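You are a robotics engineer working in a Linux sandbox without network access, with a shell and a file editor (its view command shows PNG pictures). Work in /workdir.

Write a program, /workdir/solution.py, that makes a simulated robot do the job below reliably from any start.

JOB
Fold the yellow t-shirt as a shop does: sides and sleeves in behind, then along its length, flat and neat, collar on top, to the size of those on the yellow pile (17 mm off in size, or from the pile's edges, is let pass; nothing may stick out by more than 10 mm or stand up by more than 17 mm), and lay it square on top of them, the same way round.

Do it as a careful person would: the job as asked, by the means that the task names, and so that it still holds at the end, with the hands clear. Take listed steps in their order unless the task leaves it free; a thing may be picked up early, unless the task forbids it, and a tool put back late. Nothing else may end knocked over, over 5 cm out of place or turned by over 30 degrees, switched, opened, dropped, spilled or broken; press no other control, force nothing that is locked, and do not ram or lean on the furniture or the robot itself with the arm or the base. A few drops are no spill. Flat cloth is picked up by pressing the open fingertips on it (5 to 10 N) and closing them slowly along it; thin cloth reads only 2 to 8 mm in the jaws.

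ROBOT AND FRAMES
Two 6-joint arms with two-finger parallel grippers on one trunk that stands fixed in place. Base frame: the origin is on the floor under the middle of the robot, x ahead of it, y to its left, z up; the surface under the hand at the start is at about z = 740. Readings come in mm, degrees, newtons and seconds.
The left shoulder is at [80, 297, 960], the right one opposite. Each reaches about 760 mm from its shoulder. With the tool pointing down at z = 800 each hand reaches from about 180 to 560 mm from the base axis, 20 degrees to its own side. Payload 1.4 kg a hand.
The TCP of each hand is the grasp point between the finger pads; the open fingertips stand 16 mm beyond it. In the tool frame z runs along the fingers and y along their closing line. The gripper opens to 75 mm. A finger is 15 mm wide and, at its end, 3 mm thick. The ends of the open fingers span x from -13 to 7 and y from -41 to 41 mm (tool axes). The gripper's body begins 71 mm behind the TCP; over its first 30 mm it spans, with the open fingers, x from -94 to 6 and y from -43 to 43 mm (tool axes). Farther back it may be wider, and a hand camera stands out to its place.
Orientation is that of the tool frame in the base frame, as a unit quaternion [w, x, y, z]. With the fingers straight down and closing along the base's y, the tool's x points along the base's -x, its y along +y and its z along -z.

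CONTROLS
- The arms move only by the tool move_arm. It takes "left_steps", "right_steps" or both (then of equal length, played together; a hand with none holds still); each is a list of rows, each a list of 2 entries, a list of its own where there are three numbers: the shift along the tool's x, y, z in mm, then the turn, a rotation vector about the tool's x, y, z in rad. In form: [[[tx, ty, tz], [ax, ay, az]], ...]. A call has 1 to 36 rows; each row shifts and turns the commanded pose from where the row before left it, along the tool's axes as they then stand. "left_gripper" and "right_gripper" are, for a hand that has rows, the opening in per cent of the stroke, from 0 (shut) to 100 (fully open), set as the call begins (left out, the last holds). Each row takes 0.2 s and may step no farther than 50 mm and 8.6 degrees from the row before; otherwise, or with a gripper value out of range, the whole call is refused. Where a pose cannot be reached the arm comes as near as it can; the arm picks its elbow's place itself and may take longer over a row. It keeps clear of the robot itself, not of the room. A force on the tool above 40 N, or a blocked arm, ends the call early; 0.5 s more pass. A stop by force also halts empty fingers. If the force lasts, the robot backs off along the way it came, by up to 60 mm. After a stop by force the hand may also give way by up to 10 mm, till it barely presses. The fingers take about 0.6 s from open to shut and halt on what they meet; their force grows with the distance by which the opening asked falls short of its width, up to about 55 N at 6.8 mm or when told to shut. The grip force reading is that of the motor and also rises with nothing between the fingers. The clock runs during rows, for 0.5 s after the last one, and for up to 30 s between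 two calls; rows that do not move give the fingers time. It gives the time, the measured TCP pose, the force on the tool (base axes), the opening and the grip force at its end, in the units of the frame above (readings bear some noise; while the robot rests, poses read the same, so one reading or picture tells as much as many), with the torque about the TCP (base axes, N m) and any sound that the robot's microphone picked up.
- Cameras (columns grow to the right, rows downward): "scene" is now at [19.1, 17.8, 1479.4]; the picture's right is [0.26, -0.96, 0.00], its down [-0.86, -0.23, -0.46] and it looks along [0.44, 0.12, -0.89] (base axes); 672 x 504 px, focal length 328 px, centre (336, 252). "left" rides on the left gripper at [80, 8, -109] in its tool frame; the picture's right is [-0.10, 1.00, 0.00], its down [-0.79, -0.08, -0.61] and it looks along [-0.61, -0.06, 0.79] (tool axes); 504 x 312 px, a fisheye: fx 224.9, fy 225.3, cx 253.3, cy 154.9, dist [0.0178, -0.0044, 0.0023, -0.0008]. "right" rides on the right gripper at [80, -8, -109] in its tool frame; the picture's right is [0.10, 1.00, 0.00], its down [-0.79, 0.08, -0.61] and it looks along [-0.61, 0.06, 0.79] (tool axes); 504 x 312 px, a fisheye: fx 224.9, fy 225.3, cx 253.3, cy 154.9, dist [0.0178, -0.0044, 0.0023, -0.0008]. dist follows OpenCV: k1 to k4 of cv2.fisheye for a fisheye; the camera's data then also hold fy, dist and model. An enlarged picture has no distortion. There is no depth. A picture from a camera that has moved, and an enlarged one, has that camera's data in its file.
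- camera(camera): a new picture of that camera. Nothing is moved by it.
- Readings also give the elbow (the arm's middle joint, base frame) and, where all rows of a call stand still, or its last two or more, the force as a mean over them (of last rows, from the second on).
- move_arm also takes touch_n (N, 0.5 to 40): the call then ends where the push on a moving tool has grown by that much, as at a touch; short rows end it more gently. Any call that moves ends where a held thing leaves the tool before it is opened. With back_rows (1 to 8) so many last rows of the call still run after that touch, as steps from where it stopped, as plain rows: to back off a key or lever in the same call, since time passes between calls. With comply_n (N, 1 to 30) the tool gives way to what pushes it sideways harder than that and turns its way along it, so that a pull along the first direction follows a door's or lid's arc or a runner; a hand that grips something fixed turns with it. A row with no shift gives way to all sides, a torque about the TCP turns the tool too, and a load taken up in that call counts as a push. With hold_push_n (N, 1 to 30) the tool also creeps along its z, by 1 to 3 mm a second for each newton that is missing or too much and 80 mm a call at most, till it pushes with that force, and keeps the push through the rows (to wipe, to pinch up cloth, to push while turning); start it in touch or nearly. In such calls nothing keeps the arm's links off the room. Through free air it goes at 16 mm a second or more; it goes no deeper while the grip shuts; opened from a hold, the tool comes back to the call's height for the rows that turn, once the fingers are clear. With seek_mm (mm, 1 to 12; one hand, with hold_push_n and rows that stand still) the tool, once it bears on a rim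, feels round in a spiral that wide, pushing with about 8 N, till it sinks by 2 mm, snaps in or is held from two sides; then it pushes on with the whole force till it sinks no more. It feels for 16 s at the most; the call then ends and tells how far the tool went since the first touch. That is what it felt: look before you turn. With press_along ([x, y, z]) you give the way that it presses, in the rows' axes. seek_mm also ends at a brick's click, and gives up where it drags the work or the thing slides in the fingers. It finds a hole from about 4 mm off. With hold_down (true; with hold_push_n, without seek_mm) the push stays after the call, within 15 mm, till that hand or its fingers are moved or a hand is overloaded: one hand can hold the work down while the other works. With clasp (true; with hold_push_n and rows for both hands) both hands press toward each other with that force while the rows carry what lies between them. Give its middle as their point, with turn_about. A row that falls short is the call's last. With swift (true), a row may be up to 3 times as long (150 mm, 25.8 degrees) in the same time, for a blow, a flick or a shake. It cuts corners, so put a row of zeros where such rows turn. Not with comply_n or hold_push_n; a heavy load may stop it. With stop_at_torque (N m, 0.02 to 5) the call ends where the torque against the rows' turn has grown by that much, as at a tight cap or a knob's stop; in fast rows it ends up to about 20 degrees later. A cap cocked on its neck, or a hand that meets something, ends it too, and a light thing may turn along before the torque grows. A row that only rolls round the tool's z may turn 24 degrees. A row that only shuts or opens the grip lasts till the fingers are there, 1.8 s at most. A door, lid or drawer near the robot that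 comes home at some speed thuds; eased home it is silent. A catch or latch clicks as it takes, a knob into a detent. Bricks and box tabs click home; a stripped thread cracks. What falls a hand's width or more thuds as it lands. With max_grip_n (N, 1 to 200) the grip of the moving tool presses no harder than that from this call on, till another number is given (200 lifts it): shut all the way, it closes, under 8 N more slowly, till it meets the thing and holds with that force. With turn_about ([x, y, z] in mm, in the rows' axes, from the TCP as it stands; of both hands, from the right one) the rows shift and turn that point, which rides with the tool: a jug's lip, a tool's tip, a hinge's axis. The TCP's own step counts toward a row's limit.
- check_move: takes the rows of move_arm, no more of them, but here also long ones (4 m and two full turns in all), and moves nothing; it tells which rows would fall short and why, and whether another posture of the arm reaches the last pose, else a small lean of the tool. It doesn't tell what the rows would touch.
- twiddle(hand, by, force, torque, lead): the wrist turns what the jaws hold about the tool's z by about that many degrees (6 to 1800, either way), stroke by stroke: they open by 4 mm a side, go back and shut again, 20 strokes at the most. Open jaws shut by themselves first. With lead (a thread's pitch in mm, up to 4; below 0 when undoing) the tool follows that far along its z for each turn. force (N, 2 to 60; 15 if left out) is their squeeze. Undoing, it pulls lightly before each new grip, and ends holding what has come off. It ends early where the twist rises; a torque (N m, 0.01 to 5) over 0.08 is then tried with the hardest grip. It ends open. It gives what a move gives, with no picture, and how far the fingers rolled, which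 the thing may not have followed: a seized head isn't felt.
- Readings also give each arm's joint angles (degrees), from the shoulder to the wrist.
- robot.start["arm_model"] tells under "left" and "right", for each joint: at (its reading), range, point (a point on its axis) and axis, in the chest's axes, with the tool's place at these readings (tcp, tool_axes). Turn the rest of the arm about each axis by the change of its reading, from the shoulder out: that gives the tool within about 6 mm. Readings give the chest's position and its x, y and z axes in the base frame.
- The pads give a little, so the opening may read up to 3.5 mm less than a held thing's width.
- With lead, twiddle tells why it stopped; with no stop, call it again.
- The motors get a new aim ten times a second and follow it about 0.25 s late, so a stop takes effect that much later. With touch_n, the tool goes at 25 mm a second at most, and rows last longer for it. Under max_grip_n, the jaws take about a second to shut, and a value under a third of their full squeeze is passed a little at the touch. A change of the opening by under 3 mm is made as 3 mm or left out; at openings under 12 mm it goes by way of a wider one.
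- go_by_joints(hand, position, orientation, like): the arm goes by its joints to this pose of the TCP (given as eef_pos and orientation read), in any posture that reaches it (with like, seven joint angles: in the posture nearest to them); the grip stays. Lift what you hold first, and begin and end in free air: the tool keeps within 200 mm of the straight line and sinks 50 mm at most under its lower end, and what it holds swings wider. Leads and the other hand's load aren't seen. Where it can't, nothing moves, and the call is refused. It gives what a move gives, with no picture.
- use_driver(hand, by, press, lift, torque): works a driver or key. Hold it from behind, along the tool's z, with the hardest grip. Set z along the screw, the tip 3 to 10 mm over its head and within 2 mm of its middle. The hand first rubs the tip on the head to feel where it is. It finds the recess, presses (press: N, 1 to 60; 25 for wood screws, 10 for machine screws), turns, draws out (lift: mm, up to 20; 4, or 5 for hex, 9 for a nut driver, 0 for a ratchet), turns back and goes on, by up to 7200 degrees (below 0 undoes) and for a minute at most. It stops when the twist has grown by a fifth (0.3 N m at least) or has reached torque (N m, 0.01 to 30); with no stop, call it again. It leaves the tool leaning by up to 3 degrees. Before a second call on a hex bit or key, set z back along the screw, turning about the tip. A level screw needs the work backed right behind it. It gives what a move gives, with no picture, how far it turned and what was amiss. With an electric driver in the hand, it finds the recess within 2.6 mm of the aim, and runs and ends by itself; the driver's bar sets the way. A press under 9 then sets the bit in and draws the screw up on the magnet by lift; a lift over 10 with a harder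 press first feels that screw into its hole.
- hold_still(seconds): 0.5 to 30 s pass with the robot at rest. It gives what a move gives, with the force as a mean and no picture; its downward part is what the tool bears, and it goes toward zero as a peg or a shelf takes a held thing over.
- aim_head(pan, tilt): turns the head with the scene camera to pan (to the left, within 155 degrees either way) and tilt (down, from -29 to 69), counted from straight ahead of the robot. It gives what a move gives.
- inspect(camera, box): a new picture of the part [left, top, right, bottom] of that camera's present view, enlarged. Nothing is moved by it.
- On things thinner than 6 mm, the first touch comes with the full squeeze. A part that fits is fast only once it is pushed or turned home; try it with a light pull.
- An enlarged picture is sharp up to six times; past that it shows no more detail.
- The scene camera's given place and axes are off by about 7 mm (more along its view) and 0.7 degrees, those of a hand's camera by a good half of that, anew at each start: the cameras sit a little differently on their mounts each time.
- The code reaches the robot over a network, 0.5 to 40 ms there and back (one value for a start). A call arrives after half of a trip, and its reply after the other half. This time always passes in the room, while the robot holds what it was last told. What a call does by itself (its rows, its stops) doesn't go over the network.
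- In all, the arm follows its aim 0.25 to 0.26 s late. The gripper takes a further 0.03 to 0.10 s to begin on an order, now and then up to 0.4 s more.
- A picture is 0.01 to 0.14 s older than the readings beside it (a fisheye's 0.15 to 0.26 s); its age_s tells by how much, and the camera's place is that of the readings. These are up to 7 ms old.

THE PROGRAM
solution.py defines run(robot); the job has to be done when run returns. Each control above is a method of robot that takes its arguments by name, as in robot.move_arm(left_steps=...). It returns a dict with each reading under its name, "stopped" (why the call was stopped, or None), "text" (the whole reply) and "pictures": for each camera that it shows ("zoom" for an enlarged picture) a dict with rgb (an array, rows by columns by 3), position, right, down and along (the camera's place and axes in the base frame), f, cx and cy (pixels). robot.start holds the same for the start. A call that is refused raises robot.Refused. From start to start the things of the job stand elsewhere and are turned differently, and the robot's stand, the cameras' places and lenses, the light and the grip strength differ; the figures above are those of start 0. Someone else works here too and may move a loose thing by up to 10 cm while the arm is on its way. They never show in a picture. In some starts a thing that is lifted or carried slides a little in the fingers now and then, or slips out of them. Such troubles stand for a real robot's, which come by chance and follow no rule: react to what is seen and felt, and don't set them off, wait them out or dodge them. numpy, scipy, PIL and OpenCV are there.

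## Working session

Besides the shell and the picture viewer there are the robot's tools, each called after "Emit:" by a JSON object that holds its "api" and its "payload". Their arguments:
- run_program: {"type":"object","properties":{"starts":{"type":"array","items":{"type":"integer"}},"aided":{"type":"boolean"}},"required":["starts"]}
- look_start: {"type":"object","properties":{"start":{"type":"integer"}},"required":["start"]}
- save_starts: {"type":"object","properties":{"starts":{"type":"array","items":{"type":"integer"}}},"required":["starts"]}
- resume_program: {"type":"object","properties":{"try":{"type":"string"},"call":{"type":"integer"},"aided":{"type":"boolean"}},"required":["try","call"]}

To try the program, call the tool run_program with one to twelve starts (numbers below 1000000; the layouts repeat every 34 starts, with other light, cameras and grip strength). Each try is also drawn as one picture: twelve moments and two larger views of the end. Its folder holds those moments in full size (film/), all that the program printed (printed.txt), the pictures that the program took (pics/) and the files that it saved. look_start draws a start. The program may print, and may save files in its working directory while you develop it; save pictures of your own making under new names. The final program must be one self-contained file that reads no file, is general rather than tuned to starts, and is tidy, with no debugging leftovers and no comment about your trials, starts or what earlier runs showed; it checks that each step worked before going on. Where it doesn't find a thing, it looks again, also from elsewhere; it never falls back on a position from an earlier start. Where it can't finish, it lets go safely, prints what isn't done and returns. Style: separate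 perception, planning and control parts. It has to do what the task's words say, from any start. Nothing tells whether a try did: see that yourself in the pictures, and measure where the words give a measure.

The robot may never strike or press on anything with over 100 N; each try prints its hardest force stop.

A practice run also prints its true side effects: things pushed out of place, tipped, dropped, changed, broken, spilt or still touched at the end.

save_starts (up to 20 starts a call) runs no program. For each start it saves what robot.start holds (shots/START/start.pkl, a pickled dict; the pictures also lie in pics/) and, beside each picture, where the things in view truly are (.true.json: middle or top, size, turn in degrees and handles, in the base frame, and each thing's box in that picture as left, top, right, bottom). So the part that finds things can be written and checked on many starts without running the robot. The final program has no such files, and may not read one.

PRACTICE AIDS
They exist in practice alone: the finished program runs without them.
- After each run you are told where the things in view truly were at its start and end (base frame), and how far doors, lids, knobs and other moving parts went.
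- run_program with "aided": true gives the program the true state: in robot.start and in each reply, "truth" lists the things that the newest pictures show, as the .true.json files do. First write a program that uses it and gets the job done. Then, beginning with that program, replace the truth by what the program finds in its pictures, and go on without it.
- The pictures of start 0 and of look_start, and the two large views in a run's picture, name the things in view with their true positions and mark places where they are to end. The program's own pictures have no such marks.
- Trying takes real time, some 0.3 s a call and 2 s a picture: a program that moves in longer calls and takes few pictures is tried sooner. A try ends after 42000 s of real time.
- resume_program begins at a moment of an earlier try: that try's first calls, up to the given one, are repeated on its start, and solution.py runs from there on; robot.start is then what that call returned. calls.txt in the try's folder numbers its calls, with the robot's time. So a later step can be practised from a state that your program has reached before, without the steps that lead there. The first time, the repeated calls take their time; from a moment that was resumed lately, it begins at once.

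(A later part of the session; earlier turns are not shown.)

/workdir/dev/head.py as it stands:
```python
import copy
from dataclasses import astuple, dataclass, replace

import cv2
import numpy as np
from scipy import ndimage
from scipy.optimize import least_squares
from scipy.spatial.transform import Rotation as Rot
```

```bash
cd /workdir/dev; cat kin.py ctl.py dbg.py mk.sh
```

```text
# ---------------------------------------------------------------- kinematics

HANDS = ("left", "right")
UP = np.array([0.0, 0.0, 1.0])
TIP = np.array([-2.0, 0.0, 16.0])          # middle of the fingers' ends, tool axes
TIP_HALF_WIDTH = 8.0
PLATE = np.array([[-120.0, -415.0, 820.0], [163.0, 415.0, 882.0]])      # the slab that carries the arms
JOINT_LIMITS = np.radians([[-130, 130], [-60, 105], [34, 152], [-80, 80], [12, 168], [-110, 110]])
# Balls (x, y, z, radius; tool axes) round the camera, the gripper's body and the wrist.
HAND_BALLS = np.array([[80, 0, -109, 27], [40, 0, -115, 12], [-88, 37, -80, 10], [-88, -37, -80, 10],
                       [0, 37, -80, 10], [0, -37, -80, 10], [-44, 0, -140, 45], [-44, 0, -205, 52]], float)


def turn_matrix(axis, angle):
    return cv2.Rodrigues(np.asarray(axis, float) * angle)[0]


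def quaternion_matrix(q):
    return Rot.from_quat([q[1], q[2], q[3], q[0]]).as_matrix()


def cross(a, b):
    return a[..., [1, 2, 0]] * b[..., [2, 0, 1]] - a[..., [2, 0, 1]] * b[..., [1, 2, 0]]


@dataclass
class Goal:
    """Where the fingertips are to be, and how the hand should stand (degrees).

    The jaws close across the heading. Lean points the fingers along the heading, tilt points them to its left.
    Slack 0 holds tilt and heading fast, slack 1 lets them yield to the reach; the lean always yields.
    """
    tip: np.ndarray
    heading: float
    lean: float = 0.0
    tilt: float = 0.0
    slack: float = 0.0
    floor: float = TABLE_Z

    def toward(self, other, share):
        return Goal(*(a + (b - a) * share for a, b in zip(astuple(self), astuple(other))))

    def but(self, shift=(0, 0, 0), **changes):
        return replace(self, tip=self.tip + np.asarray(shift, float), **changes)


class Chain:
    """One arm's joints and links."""

    JOINTS = [0, 1, 3, 4, 5, 6]

    def __init__(self, start, hand):
        model = start["arm_model"][hand]
        chest_axes, chest = np.array(start["chest axes"]), np.array(start["chest position"])
        self.zero = np.radians(np.array(model["at"])[self.JOINTS])
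        self.points = np.array(model["point"])[self.JOINTS] @ chest_axes + chest
        axes = np.array(model["axis"])[self.JOINTS] @ chest_axes
        self.axes = axes / np.linalg.norm(axes, axis=1, keepdims=True)
        self.tcp = np.array(start[hand + "_eef_pos"], float)
        self.tool = quaternion_matrix(start[hand + "_orientation"])
        self.shift = np.zeros(3)
        self.side = 1 if hand == "left" else -1

    def forward(self, q, shift=0.0):
        """TCP, tool axes, and a point on and the axis of each joint."""
        turn, place, points, axes = np.eye(3), np.zeros(3) + shift, [], []
        for axis, point, angle in zip(self.axes, self.points, q - self.zero):
            points.append(turn @ point + place)
            axes.append(turn @ axis)
            turn = turn @ turn_matrix(axis, angle)
            place = points[-1] - turn @ point
        return turn @ self.tcp + place, turn @ self.tool, np.array(points), np.array(axes)

    def tip(self, q):
        tcp, tool, _, _ = self.forward(q, self.shift)
        return tcp + tool @ TIP - UP * TIP_HALF_WIDTH * abs(tool[2, 0])

    def goal(self, q, near_heading):
        """The goal that this posture fulfils."""
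        tool = self.forward(q)[1]
        heading = np.degrees(np.arctan2(-tool[0, 1], tool[1, 1]))
        heading = near_heading + (heading - near_heading + 180) % 360 - 180
        return Goal(self.tip(q), heading, np.degrees(np.arctan2(-tool[2, 0], -tool[2, 2])),
                    np.degrees(np.arcsin(tool[2, 1])))

    def balls(self, q):
        """Centres and radii of balls that hold the whole arm."""
        tcp, tool, points, _ = self.forward(q, self.shift)
        links = [np.linspace(points[1], points[2], 6), np.linspace(points[2], points[3], 6)[1:]]
        fingers = tcp + np.array([[0, 0, 0], [-15, 0, -40], [-44, 0, -85]]) @ tool.T
        return (np.vstack(links + [tcp + HAND_BALLS[:, :3] @ tool.T, fingers]),
                np.r_[[45] * 5, 55, 60, 55, 45, 45, 45, HAND_BALLS[:, 3], 18, 32, 45])

    def _errors(self, q, goal):
        """Weighted misses of the goal, of the joint limits and of the clearances, and their slopes."""
        tcp, tool, points, axes = self.forward(q, self.shift)
        ahead, left = np.r_[direction(goal.heading), 0], np.r_[direction(goal.heading + 90), 0]
        end = tcp + tool @ TIP
        misses = [(end - UP * TIP_HALF_WIDTH * abs(tool[2, 0]) - goal.tip) / 0.3]
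        slopes = [cross(axes, end - points).T / 0.3]
        tilt, lean = np.radians(goal.tilt), np.radians(goal.lean)
        upright = UP * np.cos(tilt) - left * np.sin(tilt)
        beside = ahead * np.cos(lean) + upright * np.sin(lean)
        for axis, normal, give in ((tool[:, 1], upright, 0.7 + 14 * goal.slack), (tool[:, 1], ahead, 3 + 12 * goal.slack),
                                   (tool[:, 2], beside, 15)):
            misses.append([axis @ normal / np.radians(give)])
            slopes.append([cross(axes, axis) @ normal / np.radians(give)])
        beyond = q - np.clip(q, *JOINT_LIMITS.T)
        misses.append(beyond / 0.005)
        slopes.append(np.diag(beyond != 0) / 0.005)
        centres = tcp + HAND_BALLS[:, :3] @ tool.T
        off_plate = centres - np.clip(centres, *PLATE)
        off_plate[~off_plate.any(1)] = (1e-3, 0, 0)
        span = np.linalg.norm(off_plate, axis=1)
        for centre, radius, offset, gap in zip(centres, HAND_BALLS[:, 3], off_plate, span):
            for room, way in ((centre[2] - goal.floor - radius - 10, UP), (gap - radius - 14, offset / gap)):
                if room < 0:
                    misses.append([room])
                    slopes.append([cross(axes, centre - points) @ way])
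        return np.concatenate(misses), np.vstack(slopes)

    def guess(self, goal):
        """A rough posture for the goal."""
        base = self.points[0]
        bearing = np.degrees(np.arctan2(goal.tip[1] - base[1], goal.tip[0] - base[0]))
        roll = (goal.heading - bearing + 180) % 360 - 180
        return np.radians([bearing * np.sign(self.axes[0, 2]), 35, 95, 40, 90, np.clip(roll, -105, 105) * self.side])

    def solve(self, goal, q=None):
        """The posture that best meets the goal, and how badly it does so (under about 10 is good)."""
        q = self.guess(goal) if q is None else q
        misses, slopes = self._errors(q, goal)
        damping = 30.0
        for _ in range(60):
            step = -np.linalg.solve(slopes.T @ slopes + damping * np.eye(6), slopes.T @ misses)
            step *= min(1.0, 0.15 / (np.abs(step).max() + 1e-12))
            q = q + step
            misses, slopes = self._errors(q, goal)
            if np.abs(step).max() < 3e-4:
                break
            damping *= 1.12
        return q, float(misses @ misses)

# ---------------------------------------------------------------- control

FRICTION = np.radians([0.33, 1.0, 1.15, 1.85, 1.2, 1.5])     # how far each joint trails its command
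FINGER_POINT = np.array([5.5, 2.5, 16.0])                     # the finger's point as the hand camera sees it, jaws shut
ROW_MM, ROW_RAD = 48.0, np.radians(8.3)
STROKE = 75.0


class Arm:
    """One arm: what it was told, what it reads, and what the pictures say about its true place."""

    def __init__(self, start, hand):
        self.hand, self.chain = hand, Chain(start, hand)
        # joint offsets (6), base shift (2), camera shift (3) and turn (3) on its mount
        self.errors = np.zeros(14)
        self.doubt = np.diag(np.r_[np.radians([0.9, 1.5, 1.5, 2.2, 1.6, 2.3]), 6, 6, 4, 4, 5, [0.006] * 3] ** 2)
        self.seen_at = None
        self.read(start)
        self.command, self.lead, self.goal = self.pose, np.zeros(6), None

    def read(self, reply):
        self.joints = np.radians(np.array(reply[self.hand + "_joint angles"])[Chain.JOINTS])
        self.pose = np.array(reply[self.hand + "_eef_pos"]), quaternion_matrix(reply[self.hand + "_orientation"])
        self.force = np.array(reply[self.hand + "_contact_force"])
        self.opening = reply[self.hand + "_opening"]

    @property
    def q(self):
        """The joints as they truly stand."""
        return self.joints + self.errors[:6]

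    @property
    def tip(self):
        return self.chain.tip(self.q)

    def friction(self, q):
        """The friction grows at the shoulder with the reach."""
        reach = np.linalg.norm((self.chain.tip(q) - self.chain.points[0])[:2])
        return FRICTION * np.r_[1, 1 + 0.0027 * max(reach - 200, 0), 1 + 0.0004 * max(reach - 200, 0), 1, 1, 1]

    def commands(self, postures):
        """Poses to command so that the joints, for all their friction, pass through these true postures."""
        now, lead, poses, leads = self.q, self.lead, [], []
        for q in postures:
            way, band = q - now, self.friction(q)
            moves = np.abs(way) > np.radians(0.13)
            keeps = (lead * way > 0) & (np.abs(lead) > 0.6 * band) & (np.abs(lead) < 1.6 * band) & (len(postures) <= 4)
            lead = np.where(moves & ~keeps, np.sign(way) * band, lead)
            now = np.where(moves, q, now)
            leads.append((now - self.errors[:6] + lead, lead))
            poses.append(self.chain.forward(leads[-1][0])[:2])
        return poses, leads

    def _camera_at(self, camera, errors):
        """The hand camera's true pose if the arm had these errors."""
        read_tcp, read_tool, _, _ = self.chain.forward(self.joints)
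        tcp, tool, _, _ = self.chain.forward(self.joints + errors[:6], np.r_[errors[6:8], 0])
        true = copy.copy(camera)
        true.position = tcp + tool @ (read_tool.T @ (camera.position - read_tcp) + errors[8:11])
        true.axes = tool @ Rot.from_rotvec(errors[11:]).as_matrix() @ read_tool.T @ camera.axes
        return true

    def true_camera(self, camera):
        return self._camera_at(camera, self.errors)

    def _slopes(self, measure):
        steps = np.diag(np.sqrt(np.diag(self.doubt)) * 0.01)
        here = measure(self.errors)
        return here, np.array([(measure(self.errors + s) - here) / s.sum() for s in steps]).T

    def _accept(self, errors, doubt):
        self.errors, self.doubt = errors, (doubt + doubt.T) / 2
        self.chain.shift = np.r_[errors[6:8], 0]

    def learn_fingers(self, camera):
        """Where the camera sits on its mount, from where it sees the empty fingers' points."""
        for side in (-1, 1):
            point = (FINGER_POINT + (0, self.opening / 2, 0)) * (1, side, 1)

            def pixel(errors):
                tcp, tool, _, _ = self.chain.forward(self.joints + errors[:6], np.r_[errors[6:8], 0])
                return self._camera_at(camera, errors).project(tcp + tool @ point)

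            expected, slopes = self._slopes(pixel)
            seen = fingertip_pixel(camera, expected)
            spread = slopes @ self.doubt @ slopes.T + 1.5 ** 2 * np.eye(2)
            if seen is not None and (seen - expected) @ np.linalg.solve(spread, seen - expected) < 14:
                gain = self.doubt @ slopes.T @ np.linalg.inv(spread)
                self._accept(self.errors + gain @ (seen - expected), self.doubt - gain @ slopes @ self.doubt)

    def learn_touch(self, z):
        """The fingertips rest on something at height z."""
        def height(errors):
            return self.chain.tip(self.joints + errors[:6])[2:]

        expected, slopes = self._slopes(height)
        spread = slopes @ self.doubt @ slopes.T + 1.5 ** 2
        gain = self.doubt @ slopes.T / spread
        note(f"  {self.hand} touch: off {expected[0] - z:.1f} sd {np.sqrt(spread[0, 0]):.1f}")
        self._accept(self.errors + gain @ (z - expected), self.doubt - gain @ slopes @ self.doubt)

    def learn_place(self, camera, grid, field, z=CLOTH_Z):
        """Where the arm truly is, from cloth edges that the scene camera has mapped. False if they don't match."""
        if self.seen_at is not None:
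            moved = min(np.abs(self.joints - self.seen_at).max() / 0.4, 1.0)
            self.doubt[:6, :6] += np.eye(6) * np.radians(0.08 + 0.25 * moved) ** 2
        self.seen_at = self.joints
        pivot, true = self.tip, self.true_camera(camera)

        def move(errors):
            other = self._camera_at(camera, errors)
            turn = other.axes @ true.axes.T
            return np.r_[other.position - pivot - turn @ (true.position - pivot), Rot.from_matrix(turn).as_rotvec()]

        _, slopes = self._slopes(move)
        prior = slopes @ self.doubt @ slopes.T
        change, posterior, share, count = register(true, grid, field, prior, pivot, z)
        surprise = change @ np.linalg.solve(prior, change)
        note(f"  {self.hand} sees: change {change[:3].round(1)} {np.degrees(change[3:]).round(1)} share {share:.2f} n {count} surprise {surprise:.0f}")
        if share < 0.45 or count < 80 or surprise > 70:
            return False
        gain = self.doubt @ slopes.T @ np.linalg.inv(prior)
        self._accept(self.errors + gain @ change, self.doubt - gain @ (prior - posterior) @ gain.T)
        return True


class Motion:
    """Moves both arms together along planned postures."""

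    def __init__(self, robot):
        self.robot = robot
        self.arms = {hand: Arm(robot.start, hand) for hand in HANDS}
        self.stopped = None

    def _read(self, reply):
        for arm in self.arms.values():
            arm.read(reply)
        self.reply = reply

    def follow(self, postures, opening=None, rest=0):
        """Play lists of true postures, one a row; opening is in mm. Gives the reason if it was stopped."""
        count = max(len(way) for way in postures.values()) + rest
        plans = {hand: self.arms[hand].commands(list(way) + [way[-1]] * (count - len(way))) for hand, way in postures.items()}
        rows, last = [], {hand: self.arms[hand].command for hand in plans}
        for i in range(count):
            steps = {hand: (poses[i][0] - last[hand][0], Rot.from_matrix(last[hand][1].T @ poses[i][1]).as_rotvec())
                     for hand, (poses, _) in plans.items()}
            parts = int(max(max(np.linalg.norm(s) / ROW_MM, np.linalg.norm(t) / ROW_RAD) for s, t in steps.values())) + 1
            for _ in range(parts):
                row = {}
                for hand, (shift, turn) in steps.items():
                    place, tool = last[hand]
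                    last[hand] = place + shift / parts, tool @ Rot.from_rotvec(turn / parts).as_matrix()
                    row[hand] = [(tool.T @ shift / parts).tolist(), (turn / parts).tolist()], last[hand], plans[hand][1][i]
                rows.append(row)
        self.stopped = None
        for first in range(0, len(rows), 36):
            chunk, call = rows[first:first + 36], {}
            for hand in plans:
                call[hand + "_steps"] = [row[hand][0] for row in chunk]
                if opening is not None:
                    call[hand + "_gripper"] = 100 * (opening[hand] if isinstance(opening, dict) else opening) / STROKE
            reply = self.robot.move_arm(**call)
            self._read(reply)
            self.stopped = reply["stopped"]
            for hand in plans:
                arm = self.arms[hand]
                _, arm.command, (told, lead) = chunk[-1][hand]
                arm.lead = told - arm.joints
                short = [key for key in reply if key.startswith(hand + " hand out of reach")]
                if self.stopped:
                    arm.command, arm.lead = arm.pose, np.zeros(6)
                elif short:
                    note(f"  SHORT {hand} {reply[short[0]]}")
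                    arm.command, arm.lead = arm.chain.forward(arm.joints + lead)[:2], lead
            if self.stopped:
                note(f"  STOP {self.stopped}")
                break
        return self.stopped

    def glide(self, routes, step=25.0, opening=None, rest=0):
        """Move the fingertips through lists of goals (of equal length), in straight lines of `step` mm a row."""
        postures = {hand: [] for hand in routes}
        for leg in zip(*routes.values()):
            ends = dict(zip(routes, leg))
            starts = {hand: self.arms[hand].goal for hand in routes}
            length = max(max(np.linalg.norm(ends[h].tip - starts[h].tip) / step,
                             np.abs(np.subtract(astuple(ends[h])[1:4], astuple(starts[h])[1:4])).max() / 6) for h in routes)
            count = max(1, int(np.ceil(length - 0.05)))
            for hand in routes:
                arm = self.arms[hand]
                for i in range(1, count + 1):
                    q, miss = arm.chain.solve(starts[hand].toward(ends[hand], i / count), (postures[hand] or [arm.q])[-1])
                    postures[hand].append(q)
                if miss > 15: note(f"  hard goal {hand} {miss:.0f} {np.degrees(q).round()}")
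                arm.goal = ends[hand]
        return self.follow(postures, opening, rest)

    def clearance(self, postures):
        """The least gap between the two arms (mm, reckoned with a margin) in these postures."""
        (a, a_radius), (b, b_radius) = (arm.chain.balls(postures.get(hand, arm.q)) for hand, arm in self.arms.items())
        return (np.linalg.norm(a[:, None] - b[None], axis=2) - a_radius[:, None] - b_radius[None]).min()

    def travel(self, goals, opening=None):
        """Swing to the goals together, or one arm after the other where that keeps them farther apart."""
        ends = {hand: self.arms[hand].chain.solve(goal)[0] for hand, goal in goals.items()}

        def gap(order):
            at, least = {}, 40.0
            for hands in order:
                for share in np.linspace(0.1, 1, 10):
                    at.update({h: self.arms[h].q + share * (ends[h] - self.arms[h].q) for h in hands})
                    least = min(least, self.clearance(at))
            return least - 5 * len(order)

        order = max([[tuple(goals)]] + ([[("left",), ("right",)], [("right",), ("left",)]] if len(goals) > 1 else []), key=gap)
        note(f"  travel {order} gap {gap(order):.0f}")
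        for hands in order:
            self.swing({hand: goals[hand] for hand in hands}, opening)

    def swing(self, targets, opening=None, clear=850.0, rest=0):
        """Go by the joints to goals or postures, with the empty fingertips kept high on the way."""
        ends = {hand: self.arms[hand].chain.solve(t)[0] if isinstance(t, Goal) else t for hand, t in targets.items()}
        count = 2
        for hand, end in ends.items():
            arm = self.arms[hand]
            poses = [arm.chain.forward(q)[:2] for q in np.linspace(arm.q, end, 9)]
            count = max(count, *(8 * max(np.linalg.norm(b[0] - a[0]) / 40, Rot.from_matrix(a[1].T @ b[1]).magnitude() / 0.125)
                                 for a, b in zip(poses, poses[1:])))
        count, postures = int(np.ceil(count)), {}
        for hand, end in ends.items():
            arm, way = self.arms[hand], []
            heights = arm.tip[2], arm.chain.tip(end)[2]
            for i, q in enumerate(np.linspace(arm.q, end, count + 1)[1:-1], 1):
                goal = arm.chain.goal(q, 0.0)
                height = min(clear, heights[0] + 25 * i, heights[1] + 25 * (count - i))
                way.append(arm.chain.solve(goal.but(UP * max(height - goal.tip[2], 0), slack=0.3), q)[0])
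            postures[hand] = way + [end]
            arm.goal = targets[hand] if isinstance(targets[hand], Goal) else arm.chain.goal(end, 0.0)
        return self.follow(postures, opening, rest)

    def grip(self, hands, opening):
        """Set the jaws and leave the arms as they are."""
        call = {}
        for hand in hands:
            call[hand + "_steps"], call[hand + "_gripper"] = [[[0, 0, 0], [0, 0, 0]]], 100 * opening / STROKE
        reply = self.robot.move_arm(**call)
        self._read(reply)
        self.stopped = reply["stopped"]
        if self.stopped:
            note(f"  STOP {self.stopped}")
            for hand in hands:
                self.arms[hand].command, self.arms[hand].lead = self.arms[hand].pose, np.zeros(6)
        return self.stopped

import os, time, pickle, json
_T0 = time.time()
START = int(os.getcwd().split("start")[-1].split("_")[0]) if "start" in os.path.basename(os.getcwd()) else 0
VAR = START // 34
np.set_printoptions(precision=1, suppress=True, linewidth=170)
def note(text):
    with open("log.txt", "a") as f: f.write(text + "\n")
def state(m, tag, hands=("left", "right")):
    s = f"[{tag}] t={m.reply['t']:.1f} real={time.time()-_T0:.0f} gap={m.clearance({}):.0f}"
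    for h in hands:
        a = m.arms[h]; g = a.chain.goal(a.q, a.goal.heading)
        s += f"\n    {h[0]} tip={a.tip.round(1)} e={(a.tip-a.goal.tip).round(1)} h/l/t={g.heading:.0f}/{g.lean:.0f}/{g.tilt:.0f} F={a.force} o={a.opening}"
    note(s)
def keep(name, view, frame, polys=(), z=745, u=(-60, 500), v=(-280, 280)):
    U, V = np.meshgrid(np.arange(u[1], u[0], -1.0), np.arange(v[1], v[0], -1.0), indexing="ij")
    px = view.cameras[-1].project(np.dstack([frame.at(U, V), np.full(U.shape, z)])).astype(np.float32)
    im = cv2.remap(view.cameras[-1].rgb, px[..., 0], px[..., 1], cv2.INTER_LINEAR)
    for poly in polys:
        l = frame.local(poly)
        for a, b in zip(l, np.roll(l, -1, 0)):
            for p in np.linspace(a, b, max(2, int(np.linalg.norm(a - b) / 6))): cv2.circle(im, (int(round(v[1] - p[1])), int(round(u[1] - p[0]))), 1, (0, 0, 255), -1)
    cv2.imwrite(f"top_{name}.png", im[..., ::-1])
def rect(frame, u0, u1, half=94.5): return frame.at(np.array([u0, u0, u1, u1], float), np.array([half, -half, -half, half]))
#!/bin/sh
cd /workdir/dev; cat head.py per.py kin.py ctl.py dbg.py "$@" > ../solution.py; python3 -m py_compile ../solution.py
```

```bash
cd /workdir/dev; cat p5.py fake.py tops.py viz.py
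```

```text
PARK = {"left": Goal(np.array([150.0, 540, 1000]), 70, 10, slack=1), "right": Goal(np.array([90.0, -540, 1000]), -82, 10, slack=1)}
def P(frame, u, v, z=0.0): return np.r_[frame.at(u, v), TABLE_Z + z]

class Job:
    def __init__(self, robot):
        self.robot, self.m = robot, Motion(robot)
        robot.aim_head(pan=-10, tilt=60)
        self.scene = None
    def zoom(self, poly, z=750):
        px = self.scene.project(np.c_[poly, np.full(len(poly), z)])
        mid, half = (px.max(0) + px.min(0)) / 2, ((px.max(0) - px.min(0)) / 2 / (4, 3)).max() * np.array([4, 3])
        half = np.minimum(half, (336, 252)); mid = np.clip(mid, half, (672, 504) - half)
        r = self.robot.inspect(camera="scene", box=[int(x) for x in np.r_[mid - half, mid + half]])
        for t in r.get("truth", []):
            if "own_corners" in t: note("  TRUTH " + json.dumps({k: v for k, v in t.items() if k not in ("name", "box")}))
        return Camera(r["pictures"]["zoom"])
    def look(self, poly=None):
        self.m.travel(PARK)
        if self.scene is None:
            r = self.robot.camera(camera="scene"); self.truth = r.get("truth")
            self.scene = Camera(r["pictures"]["scene"])
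        self.view = View([self.scene] if poly is None else [self.zoom(poly)])
        return self.view
    def calibrate(self, hands, field, z=CLOTH_Z):
        for h in hands:
            cam = Camera(self.robot.camera(camera=h)["pictures"][h]); a = self.m.arms[h]
            a.learn_fingers(cam); a.learn_place(cam, self.view.grid, field, z)
    def pinch(self, goals, field, opening=26, press=12):
        m = self.m
        m.travel({h: g.but(UP * 75) for h, g in goals.items()}, opening)
        state(m, "above", goals)
        self.calibrate(goals, field)
        m.glide({h: [g.but(UP * 30)] for h, g in goals.items()}, step=15)
        self.calibrate(goals, field)
        state(m, "hover", goals)
        m.glide({h: [g.but(UP * -press)] for h, g in goals.items()}, step=12)
        state(m, "press", goals)
        m.grip(goals, 0)
        state(m, "shut", goals)
    def release(self, ways, opening=26):
        m = self.m
        state(m, "laid", ways)
        m.grip(ways, opening)
        m.glide({h: [m.arms[h].goal.but(w, slack=0.5)] for h, w in ways.items()}, step=25)
    def side_fold(self, F0, F1, side, far, lines, field, high=(175, 100), back=-10, keep_in=1.0):
        near = "left" if far == "right" else "right"
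        us = {far: 398, near: 18}; v0 = {far: lines[0], near: lines[1]}; H = {far: high[0], near: high[1]}
        g = {far: Goal(P(F0, us[far], v0[far], 2), F0.angle, 25), near: Goal(P(F0, us[near], v0[near], 2), F0.angle, -10)}
        self.pinch(g, field)
        got = {h: F0.local(self.m.arms[h].tip[:2]) for h in g}; note(f"  got {got}")
        out = {far: 2, near: -2}
        short = {far: -7, near: 0}
        def at(F, h, inward, z, du=0, **k):
            return g[h].but(P(F, got[h][0] + out[h] + du, got[h][1] - side * inward, z) - g[h].tip, heading=F.angle, **k)
        drag = {h: side * (F0.local(F1.at(*got[h]))[1] - got[h][1]) for h in g}; note(f"  drag {drag}")
        less = min(max(min(drag.values()) - 20, 0) * 0.6, 80)
        self.m.glide({h: [at(F0, h, H[h] * .2, H[h] * .22, slack=.3), at(F0, h, H[h] + 15 - less, H[h], short[h], slack=1)] for h in g}, step=30)
        state(self.m, "top")
        Fm = Frame(F0.origin + .3 * (F1.origin - F0.origin), F0.angle + .3 * (F1.angle - F0.angle))
        self.m.glide({h: [at(Fm, h, H[h] * .68 - less * .7, H[h] * .82, short[h], slack=1), at(F1, h, 12 - back, 25, slack=.5), at(F1, h, -back, 9, slack=.3)] for h in g}, step=25)
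        self.release({h: UP * 55 + np.r_[F1.v, 0] * side * 15 for h in g})

def run(robot):
    J = Job(robot); m = J.m
    view = J.look(); F, share = find_flat_shirt(view)
    view = J.look(rect(F, -60, 500, 300)); F, share = fit_outline(view, F, OUTLINE)
    note(f"shirt {F.origin} {F.angle:.1f} {share:.2f}"); keep("0", view, F, [F.at(*OUTLINE.T)])
    top = max([t for t in J.truth if t["name"].startswith("folded")], key=lambda t: t["centre"][2])
    pile = Frame(np.array(top["centre"][:2]) - 114.5 * direction(top["yaw"] + 90), top["yaw"] + 90)
    field = view.grid.distance(view.blob(rect(F, 0, 400)))
    # first fold
    F1 = Frame((252, 20), 19)
    need = max(25 - (F.local(F1.at(u, 94))[1] - 94) for u in (18, 398))
    F1 = Frame(F1.at(0, max(need, 0)), F1.angle); note(f"F1 {F1.origin}")
    J.side_fold(F, F1, 1, "left", (94, 92), field)
    view = J.look(rect(F1, -60, 500, 300)); mask = view.blob(rect(F1, 0, 400))
    half = np.vstack([OUTLINE[OUTLINE[:, 1] < 80], [(0, 80)]])
    F2, share = fit_outline(view, F1, np.vstack([half, [(0, 94)], [(418, 94)]])[[-1] + list(range(len(half) + 1))], mask)
    u, v = side_edge(view, mask, F2, 1, (10, 400)); line = line_fit(u, v)
    note(f"after1 shift {F1.local(F2.origin)} {F2.angle - F1.angle:.1f} share {share:.2f} edge {v[::43]}")
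    keep("1", view, F2, [F2.at(*OUTLINE.T), rect(F2, 0, 418)])
    # second fold
    J.side_fold(F2, F2, -1, "left", (np.polyval(line, 398) - 189, np.polyval(line, 18) - 185), view.grid.distance(mask))
    view = J.look(rect(F2, -60, 500, 300)); mask = view.blob(rect(F2, 0, 400))
    F3 = square_up(view, mask, F2, 440)
    (ul, vl), (ur, vr) = side_edge(view, mask, F3, 1, (10, 400)), side_edge(view, mask, F3, -1, (10, 400))
    collar = end_edge(view, mask, F3, 1, (-70, 70))[1].max()
    note(f"after2 shift {F2.local(F3.origin)} {F3.angle - F2.angle:.1f} left {vl[::43]} right {vr[::43]} collar {collar}")
    keep("2", view, F3, [rect(F3, 0, 418)])
    # length fold
    uf = collar - 232
    edge = {"left": np.interp(uf, ul, vl), "right": np.interp(uf, ur, vr)}; sg = {"left": 1, "right": -1}
    across = VAR % 2 == 0
    if across: g = {h: Goal(P(F3, uf, edge[h] - sg[h] * 16, 3), F3.angle - 90 * sg[h], 22) for h in HANDS}
    else: g = {h: Goal(P(F3, uf, edge[h] - sg[h] * 14, 3), F3.angle, 15) for h in HANDS}
    J.pinch(g, view.grid.distance(mask), opening=36 if across else 40, press=14)
    got = {h: F3.local(m.arms[h].tip[:2]) for h in g}; note(f"  got {got}")
    span = (got["left"][1] - got["right"][1]) / 2 + 1.5; mid = (got["left"][1] + got["right"][1]) / 2
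    def ridge(G, u, z, **k):
        return {h: g[h].but(P(G, u, mid + sg[h] * span, z) - g[h].tip, heading=g[h].heading + G.angle - F3.angle, **k) for h in HANDS}
    def route(*rs): return {h: [r[h] for r in rs] for h in HANDS}
    mode = VAR // 2 % 3
    ang = float(np.clip(pile.angle, -10, 15))
    F4 = Frame(np.array([545, 30]) - 250 * direction(ang), ang)
    m.glide(route(ridge(F3, uf + 70, 90, slack=.5), ridge(F4, 250, 250, slack=1)), step=30)
    state(m, "top"); J.zoom(rect(F4, 100, 500, 250), 850)
    m.glide(route(ridge(F4, 215, 215, slack=1), ridge(F4, 30, 35, slack=.5), ridge(F4, 12, 14, slack=.3)), step=25)
    J.release({h: UP * 55 - np.r_[F4.u, 0] * 15 for h in g}, 36)
    view = J.look(rect(F4, -120, 350, 240)); mask = view.blob(rect(F4, 0, 229))
    F5 = square_up(view, mask, F4, 229)
    (ul, vl), (ur, vr) = side_edge(view, mask, F5, 1, (10, 200)), side_edge(view, mask, F5, -1, (10, 200))
    collar = end_edge(view, mask, F5, 1, (-70, 70))[1].max()
    note(f"after3 shift {F4.local(F5.origin)} {F5.angle - F4.angle:.1f} left {vl[::27]} right {vr[::27]} collar {collar}")
    keep("3", view, F5, [rect(F5, 0, 229)], u=(-160, 400))
    # carry
    field = view.grid.distance(mask); h = "right"
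    if mode == 0:      # fold edge, closing along u
        g = Goal(P(F5, 14, 0, 4), F5.angle + 90, 0); J.pinch({h: g}, field, 44, 14)
        def at(G, u, z, **k): return g.but(P(G, u, 0, z) - g.tip, heading=G.angle + 90, floor=TABLE_Z, **k)
        m.glide({h: [at(F5, 100, 110, slack=.2), at(F5, 190, 260, slack=.5)]}, step=30); state(m, "hang", [h]); J.zoom(rect(F5, 0, 400, 250), 850)
        m.glide({h: [at(pile, 245, 295, slack=.5)]}, step=30); J.zoom(rect(pile, -50, 350, 200), 850)
        m.glide({h: [at(pile, 215, 255, slack=.5), at(pile, 35, 80, slack=.5), at(pile, 14, 56, slack=.5)]}, step=25)
        J.release({h: UP * 60}, 40)
    else:              # right edge, closing along v: dragged (1) or hung (2)
        g = Goal(P(F5, 108, np.interp(108, ur, vr) + 14, 4), F5.angle, 0); J.pinch({h: g}, field, 44, 14)
        def at(G, v, z, **k): return g.but(P(G, 108, v, z) - g.tip, heading=G.angle, **k)
        if mode == 1:
            m.glide({h: [at(F5, -95, 45, slack=.2), at(pile, 110, 85, slack=.2)]}, step=25); state(m, "drag", [h]); J.zoom(rect(pile, -50, 350, 300), 780)
            m.glide({h: [at(pile, -60, 80, slack=.2), at(pile, -80, 56, slack=.2)]}, step=25)
        else:
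            m.glide({h: [at(F5, 0, 100, slack=.2), at(F5, 40, 225, slack=.5)]}, step=30); state(m, "hang", [h]); J.zoom(rect(F5, 0, 400, 250), 850)
            m.glide({h: [at(pile, 115, 255, slack=.5)]}, step=30); J.zoom(rect(pile, -50, 350, 200), 850)
            m.glide({h: [at(pile, 85, 215, slack=.5), at(pile, -60, 80, slack=.5), at(pile, -80, 56, slack=.5)]}, step=25)
        J.release({h: UP * 60}, 40)
    view = J.look(rect(pile, -100, 330, 220)); keep("4", view, pile, [rect(pile, 0, 229)], z=790, u=(-160, 400))
    state(m, "end")
"""dry run: perfect arms, still pictures"""
import sys,os,pickle,json,numpy as np
os.makedirs('/tmp/fake_start'+sys.argv[1],exist_ok=True); os.chdir('/tmp/fake_start'+sys.argv[1]); open('log.txt','w')
exec(open('/workdir/solution.py').read())
s=int(sys.argv[1])%34
class R:
    class Refused(Exception): pass
    def __init__(self):
        self.start=pickle.load(open(f'/workdir/shots/{s}/start.pkl','rb')); self.r=dict(self.start); self.r['stopped']=None
        self.r['truth']=json.load(open(f'/workdir/shots/{s}/pics/000_scene.true.json'))['things']
        self.C={h:Chain(self.start,h) for h in HANDS}; self.q={h:self.C[h].zero.copy() for h in HANDS}; self.cmd={h:(self.C[h].tcp,self.C[h].tool) for h in HANDS}
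    def aim_head(self,**k): return self.r
    def hold_still(self,**k): return self.r
    def camera(self,camera): return self.r
    def inspect(self,camera,box): return dict(self.r,pictures={'zoom':self.r['pictures']['scene']})
    def move_arm(self,**k):
        for h in HANDS:
            if h+'_steps' not in k: continue
            assert len(k[h+'_steps'])<=36
            for sh,tu in k[h+'_steps']:
                assert np.linalg.norm(sh)<=50 and np.linalg.norm(tu)<=.15
                p,T=self.cmd[h]; self.cmd[h]=p,T=p+T@sh,T@Rot.from_rotvec(tu).as_matrix()
                for _ in range(4):
                    a,A,pts,ax=self.C[h].forward(self.q[h]); Jm=np.vstack([cross(ax,a-pts).T,ax.T*100])
                    self.q[h]=self.q[h]+np.linalg.solve(Jm.T@Jm+np.eye(6),Jm.T@np.r_[p-a,100*Rot.from_matrix(T@A.T).as_rotvec()])
            a,A,_,_=self.C[h].forward(self.q[h]); d=np.degrees(self.q[h])
            self.r[h+'_joint angles']=[d[0],d[1],0,*d[2:]]; self.r[h+'_eef_pos']=a; x=Rot.from_matrix(A).as_quat(); self.r[h+'_orientation']=[x[3],*x[:3]]
            if h+'_gripper' in k: self.r[h+'_opening']=max(k[h+'_gripper']*.75,2.5)
            n=len(k[h+'_steps'])
        self.r['t']+=n*.2+.5
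        return dict(self.r)
FRICTION=FRICTION*0
Arm.learn_place=lambda *a,**k:True; Arm.learn_fingers=lambda *a,**k:None
run(R())
import sys,glob,os,numpy as np,cv2
from viz import sheet
from PIL import Image
# tops.py RUN names(comma) width [starts]
runs=sorted(glob.glob(f'/workdir/runs/{sys.argv[1]}_start*'),key=lambda p:int(p.split('start')[-1].split('_')[0]))
if len(sys.argv)>4: runs=[r for r in runs if r.split('start')[-1] in sys.argv[4].split(',')]
names=sys.argv[2].split(','); w=int(sys.argv[3]); ims=[]
runs=[r for r in runs if any(os.path.exists(f'{r}/top_{n}.png') for n in names)]
for r in runs:
    for n in names:
        f=f'{r}/top_{n}.png'
        i=np.array(Image.open(f).convert('RGB')) if os.path.exists(f) else np.zeros((560,560,3),np.uint8)
        i=cv2.resize(i,(w,int(w*i.shape[0]/i.shape[1])),interpolation=cv2.INTER_AREA); cv2.putText(i,r.split('start')[-1]+':'+n,(3,14),0,.5,(255,255,255),2); cv2.putText(i,r.split('start')[-1]+':'+n,(3,14),0,.5,(0,0,0),1); ims.append(i)
cols=max(1,1700//w//len(names))*len(names)
sheet(ims,'/tmp/a.png',cols)
import numpy as np, cv2, json, glob, os, sys
from PIL import Image
def load(p):
    d=json.load(open(p.replace('.png','.json'))); d={k:(np.array(v) if isinstance(v,list) else v) for k,v in d.items()}
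    d['rgb']=np.array(Image.open(p).convert('RGB')); return d
def project(c,P):
    d=np.asarray(P,float)-c['position']; x,y,z=d@c['right'],d@c['down'],d@c['along']
    if c.get('model')=='fisheye':
        r=np.hypot(x,y)+1e-9; th=np.arctan2(r,z); k=c['dist']; td=th*(1+k[0]*th**2+k[1]*th**4+k[2]*th**6+k[3]*th**8)
        return np.stack([c['cx']+c['f']*td*x/r,c['cy']+c['fy']*td*y/r],-1)
    return np.stack([c['cx']+c['f']*x/z,c['cy']+c['f']*y/z],-1)
def top(c,x0=100,x1=900,y0=-700,y1=600,z=742,s=1.0,grid=True):
    X,Y=np.meshgrid(np.arange(x1,x0,-s),np.arange(y1,y0,-s),indexing='ij')
    uv=project(c,np.stack([X,Y,np.full_like(X,z)],-1)).astype(np.float32)
    im=cv2.remap(c['rgb'],uv[...,0]-.5,uv[...,1]-.5,cv2.INTER_LINEAR)
    if grid:
        for x in range(-200,1300,100):
            for y in range(-1000,1000,100):
                cv2.drawMarker(im,(int((y1-y)/s),int((x1-x)/s)),(0,0,255),cv2.MARKER_CROSS,7)
            cv2.putText(im,str(x),(0,int((x1-x)/s)),0,.4,(0,0,255))
        for y in range(-1000,1000,100): cv2.putText(im,str(y),(int((y1-y)/s),10),0,.4,(0,0,255))
    return im
def sheet(ims,out,cols=3,w=None):
    ims=[np.array(Image.open(i).convert('RGB')) if isinstance(i,str) else i for i in ims]
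    if w: ims=[cv2.resize(i,(w,int(i.shape[0]*w/i.shape[1])),interpolation=cv2.INTER_AREA) for i in ims]
    W=max(i.shape[1] for i in ims);H=max(i.shape[0] for i in ims);rows=(len(ims)+cols-1)//cols
    S=np.zeros((rows*H,cols*W,3),np.uint8)
    for k,i in enumerate(ims): S[k//cols*H:k//cols*H+i.shape[0],k%cols*W:k%cols*W+i.shape[1]]=i
    Image.fromarray(S).save(out)
def last(): return sorted(glob.glob('/workdir/runs/*'),key=lambda p:int(os.path.basename(p).split('_')[0]))[-1]
if __name__=='__main__':
    # viz.py run pattern cols width [from to]
    run=last() if sys.argv[1]=='last' else glob.glob('/workdir/runs/'+sys.argv[1]+'*')[0]
    fs=sorted(glob.glob(run+'/'+sys.argv[2])); fs=[f for f in fs if '/000_' not in f]
    if len(sys.argv)>5: fs=eval('fs['+sys.argv[5]+']')
    ims=[]
    for f in fs:
        i=np.array(Image.open(f).convert('RGB')); cv2.putText(i,os.path.basename(f)[:-4],(4,18),0,.6,(255,255,0),2); ims.append(i)
    sheet(ims,'/tmp/a.png',int(sys.argv[3]),int(sys.argv[4])); print(len(fs))
def ray(c,u,v):
    x=(u-c['cx'])/c['f']; y=(v-c['cy'])/c.get('fy',c['f'])
    if c.get('model')=='fisheye':
        td=np.hypot(x,y); th=td; k=c['dist']
        for _ in range(8): th=td/(1+k[0]*th**2+k[1]*th**4+k[2]*th**6+k[3]*th**8)
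        d=np.array([x/td*np.sin(th),y/td*np.sin(th),np.cos(th)])
    else: d=np.array([x,y,1.])
    d=d[0]*c['right']+d[1]*c['down']+d[2]*c['along']; return d/np.linalg.norm(d)
def tri(obs):
    A=np.zeros((3,3));b=np.zeros(3)
    for c,u,v in obs:
        d=ray(c,u,v);M=np.eye(3)-np.outer(d,d);A+=M;b+=M@c['position']
    return np.linalg.solve(A,b)
def onplane(c,u,v,z):
    d=ray(c,u,v); return c['position']+d*(z-c['position'][2])/d[2]
```

View /workdir/start0/pics/000_scene.png

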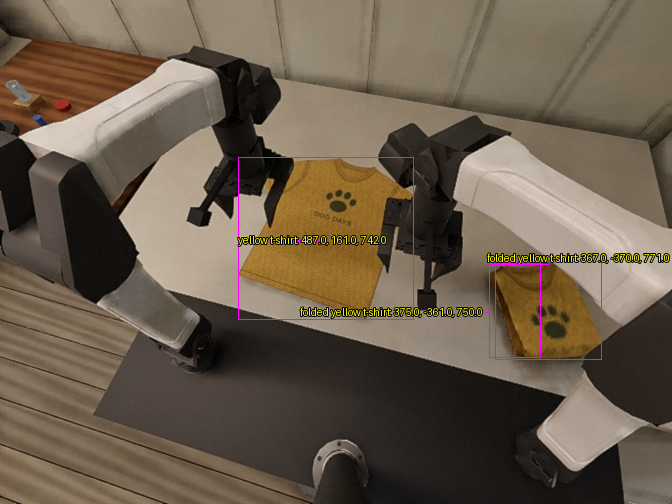

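```bash
cd /workdir/dev; python3 tops.py 008 1,2,3,4 210; cat ../shots/0/pics/000_scene.true.json; ls ../runs/008_start1
```

```text
{"time_s": 0.0, "things": [{"name": "yellow t-shirt", "centre": [487.0, 161.0, 742.0], "corners": [[243.0, 13.0, 742.0], [581.0, -100.0, 743.0], [621.0, 403.0, 743.0], [270.0, 345.0, 742.0]], "top_z": 748.0, "own_corners": [[270.0, 345.0, 742.0], [243.0, 13.0, 742.0], [581.0, -100.0, 743.0], [621.0, 403.0, 743.0]], "lies_open": 1.0, "neck": [689.0, 145.0, 742.0], "box": [238, 157, 413, 319]}, {"name": "folded yellow t-shirt", "centre": [367.0, -370.0, 771.0], "size": [189.0, 229.0, 21.0], "yaw": -70.0, "tilt": 0, "foot_top_z": [761.0, 782.0], "box": [495, 261, 601, 359]}, {"name": "folded yellow t-shirt", "centre": [375.0, -361.0, 750.0], "size": [189.0, 229.0, 21.0], "yaw": -72.0, "tilt": 0, "foot_top_z": [738.0, 762.0], "box": [489, 264, 540, 357]}]}calls.txt
film
film.png
log.txt
pics
printed.txt
solution.py
top_0.png
top_1.png
top_2.png
top_3.png
top_4.png
```

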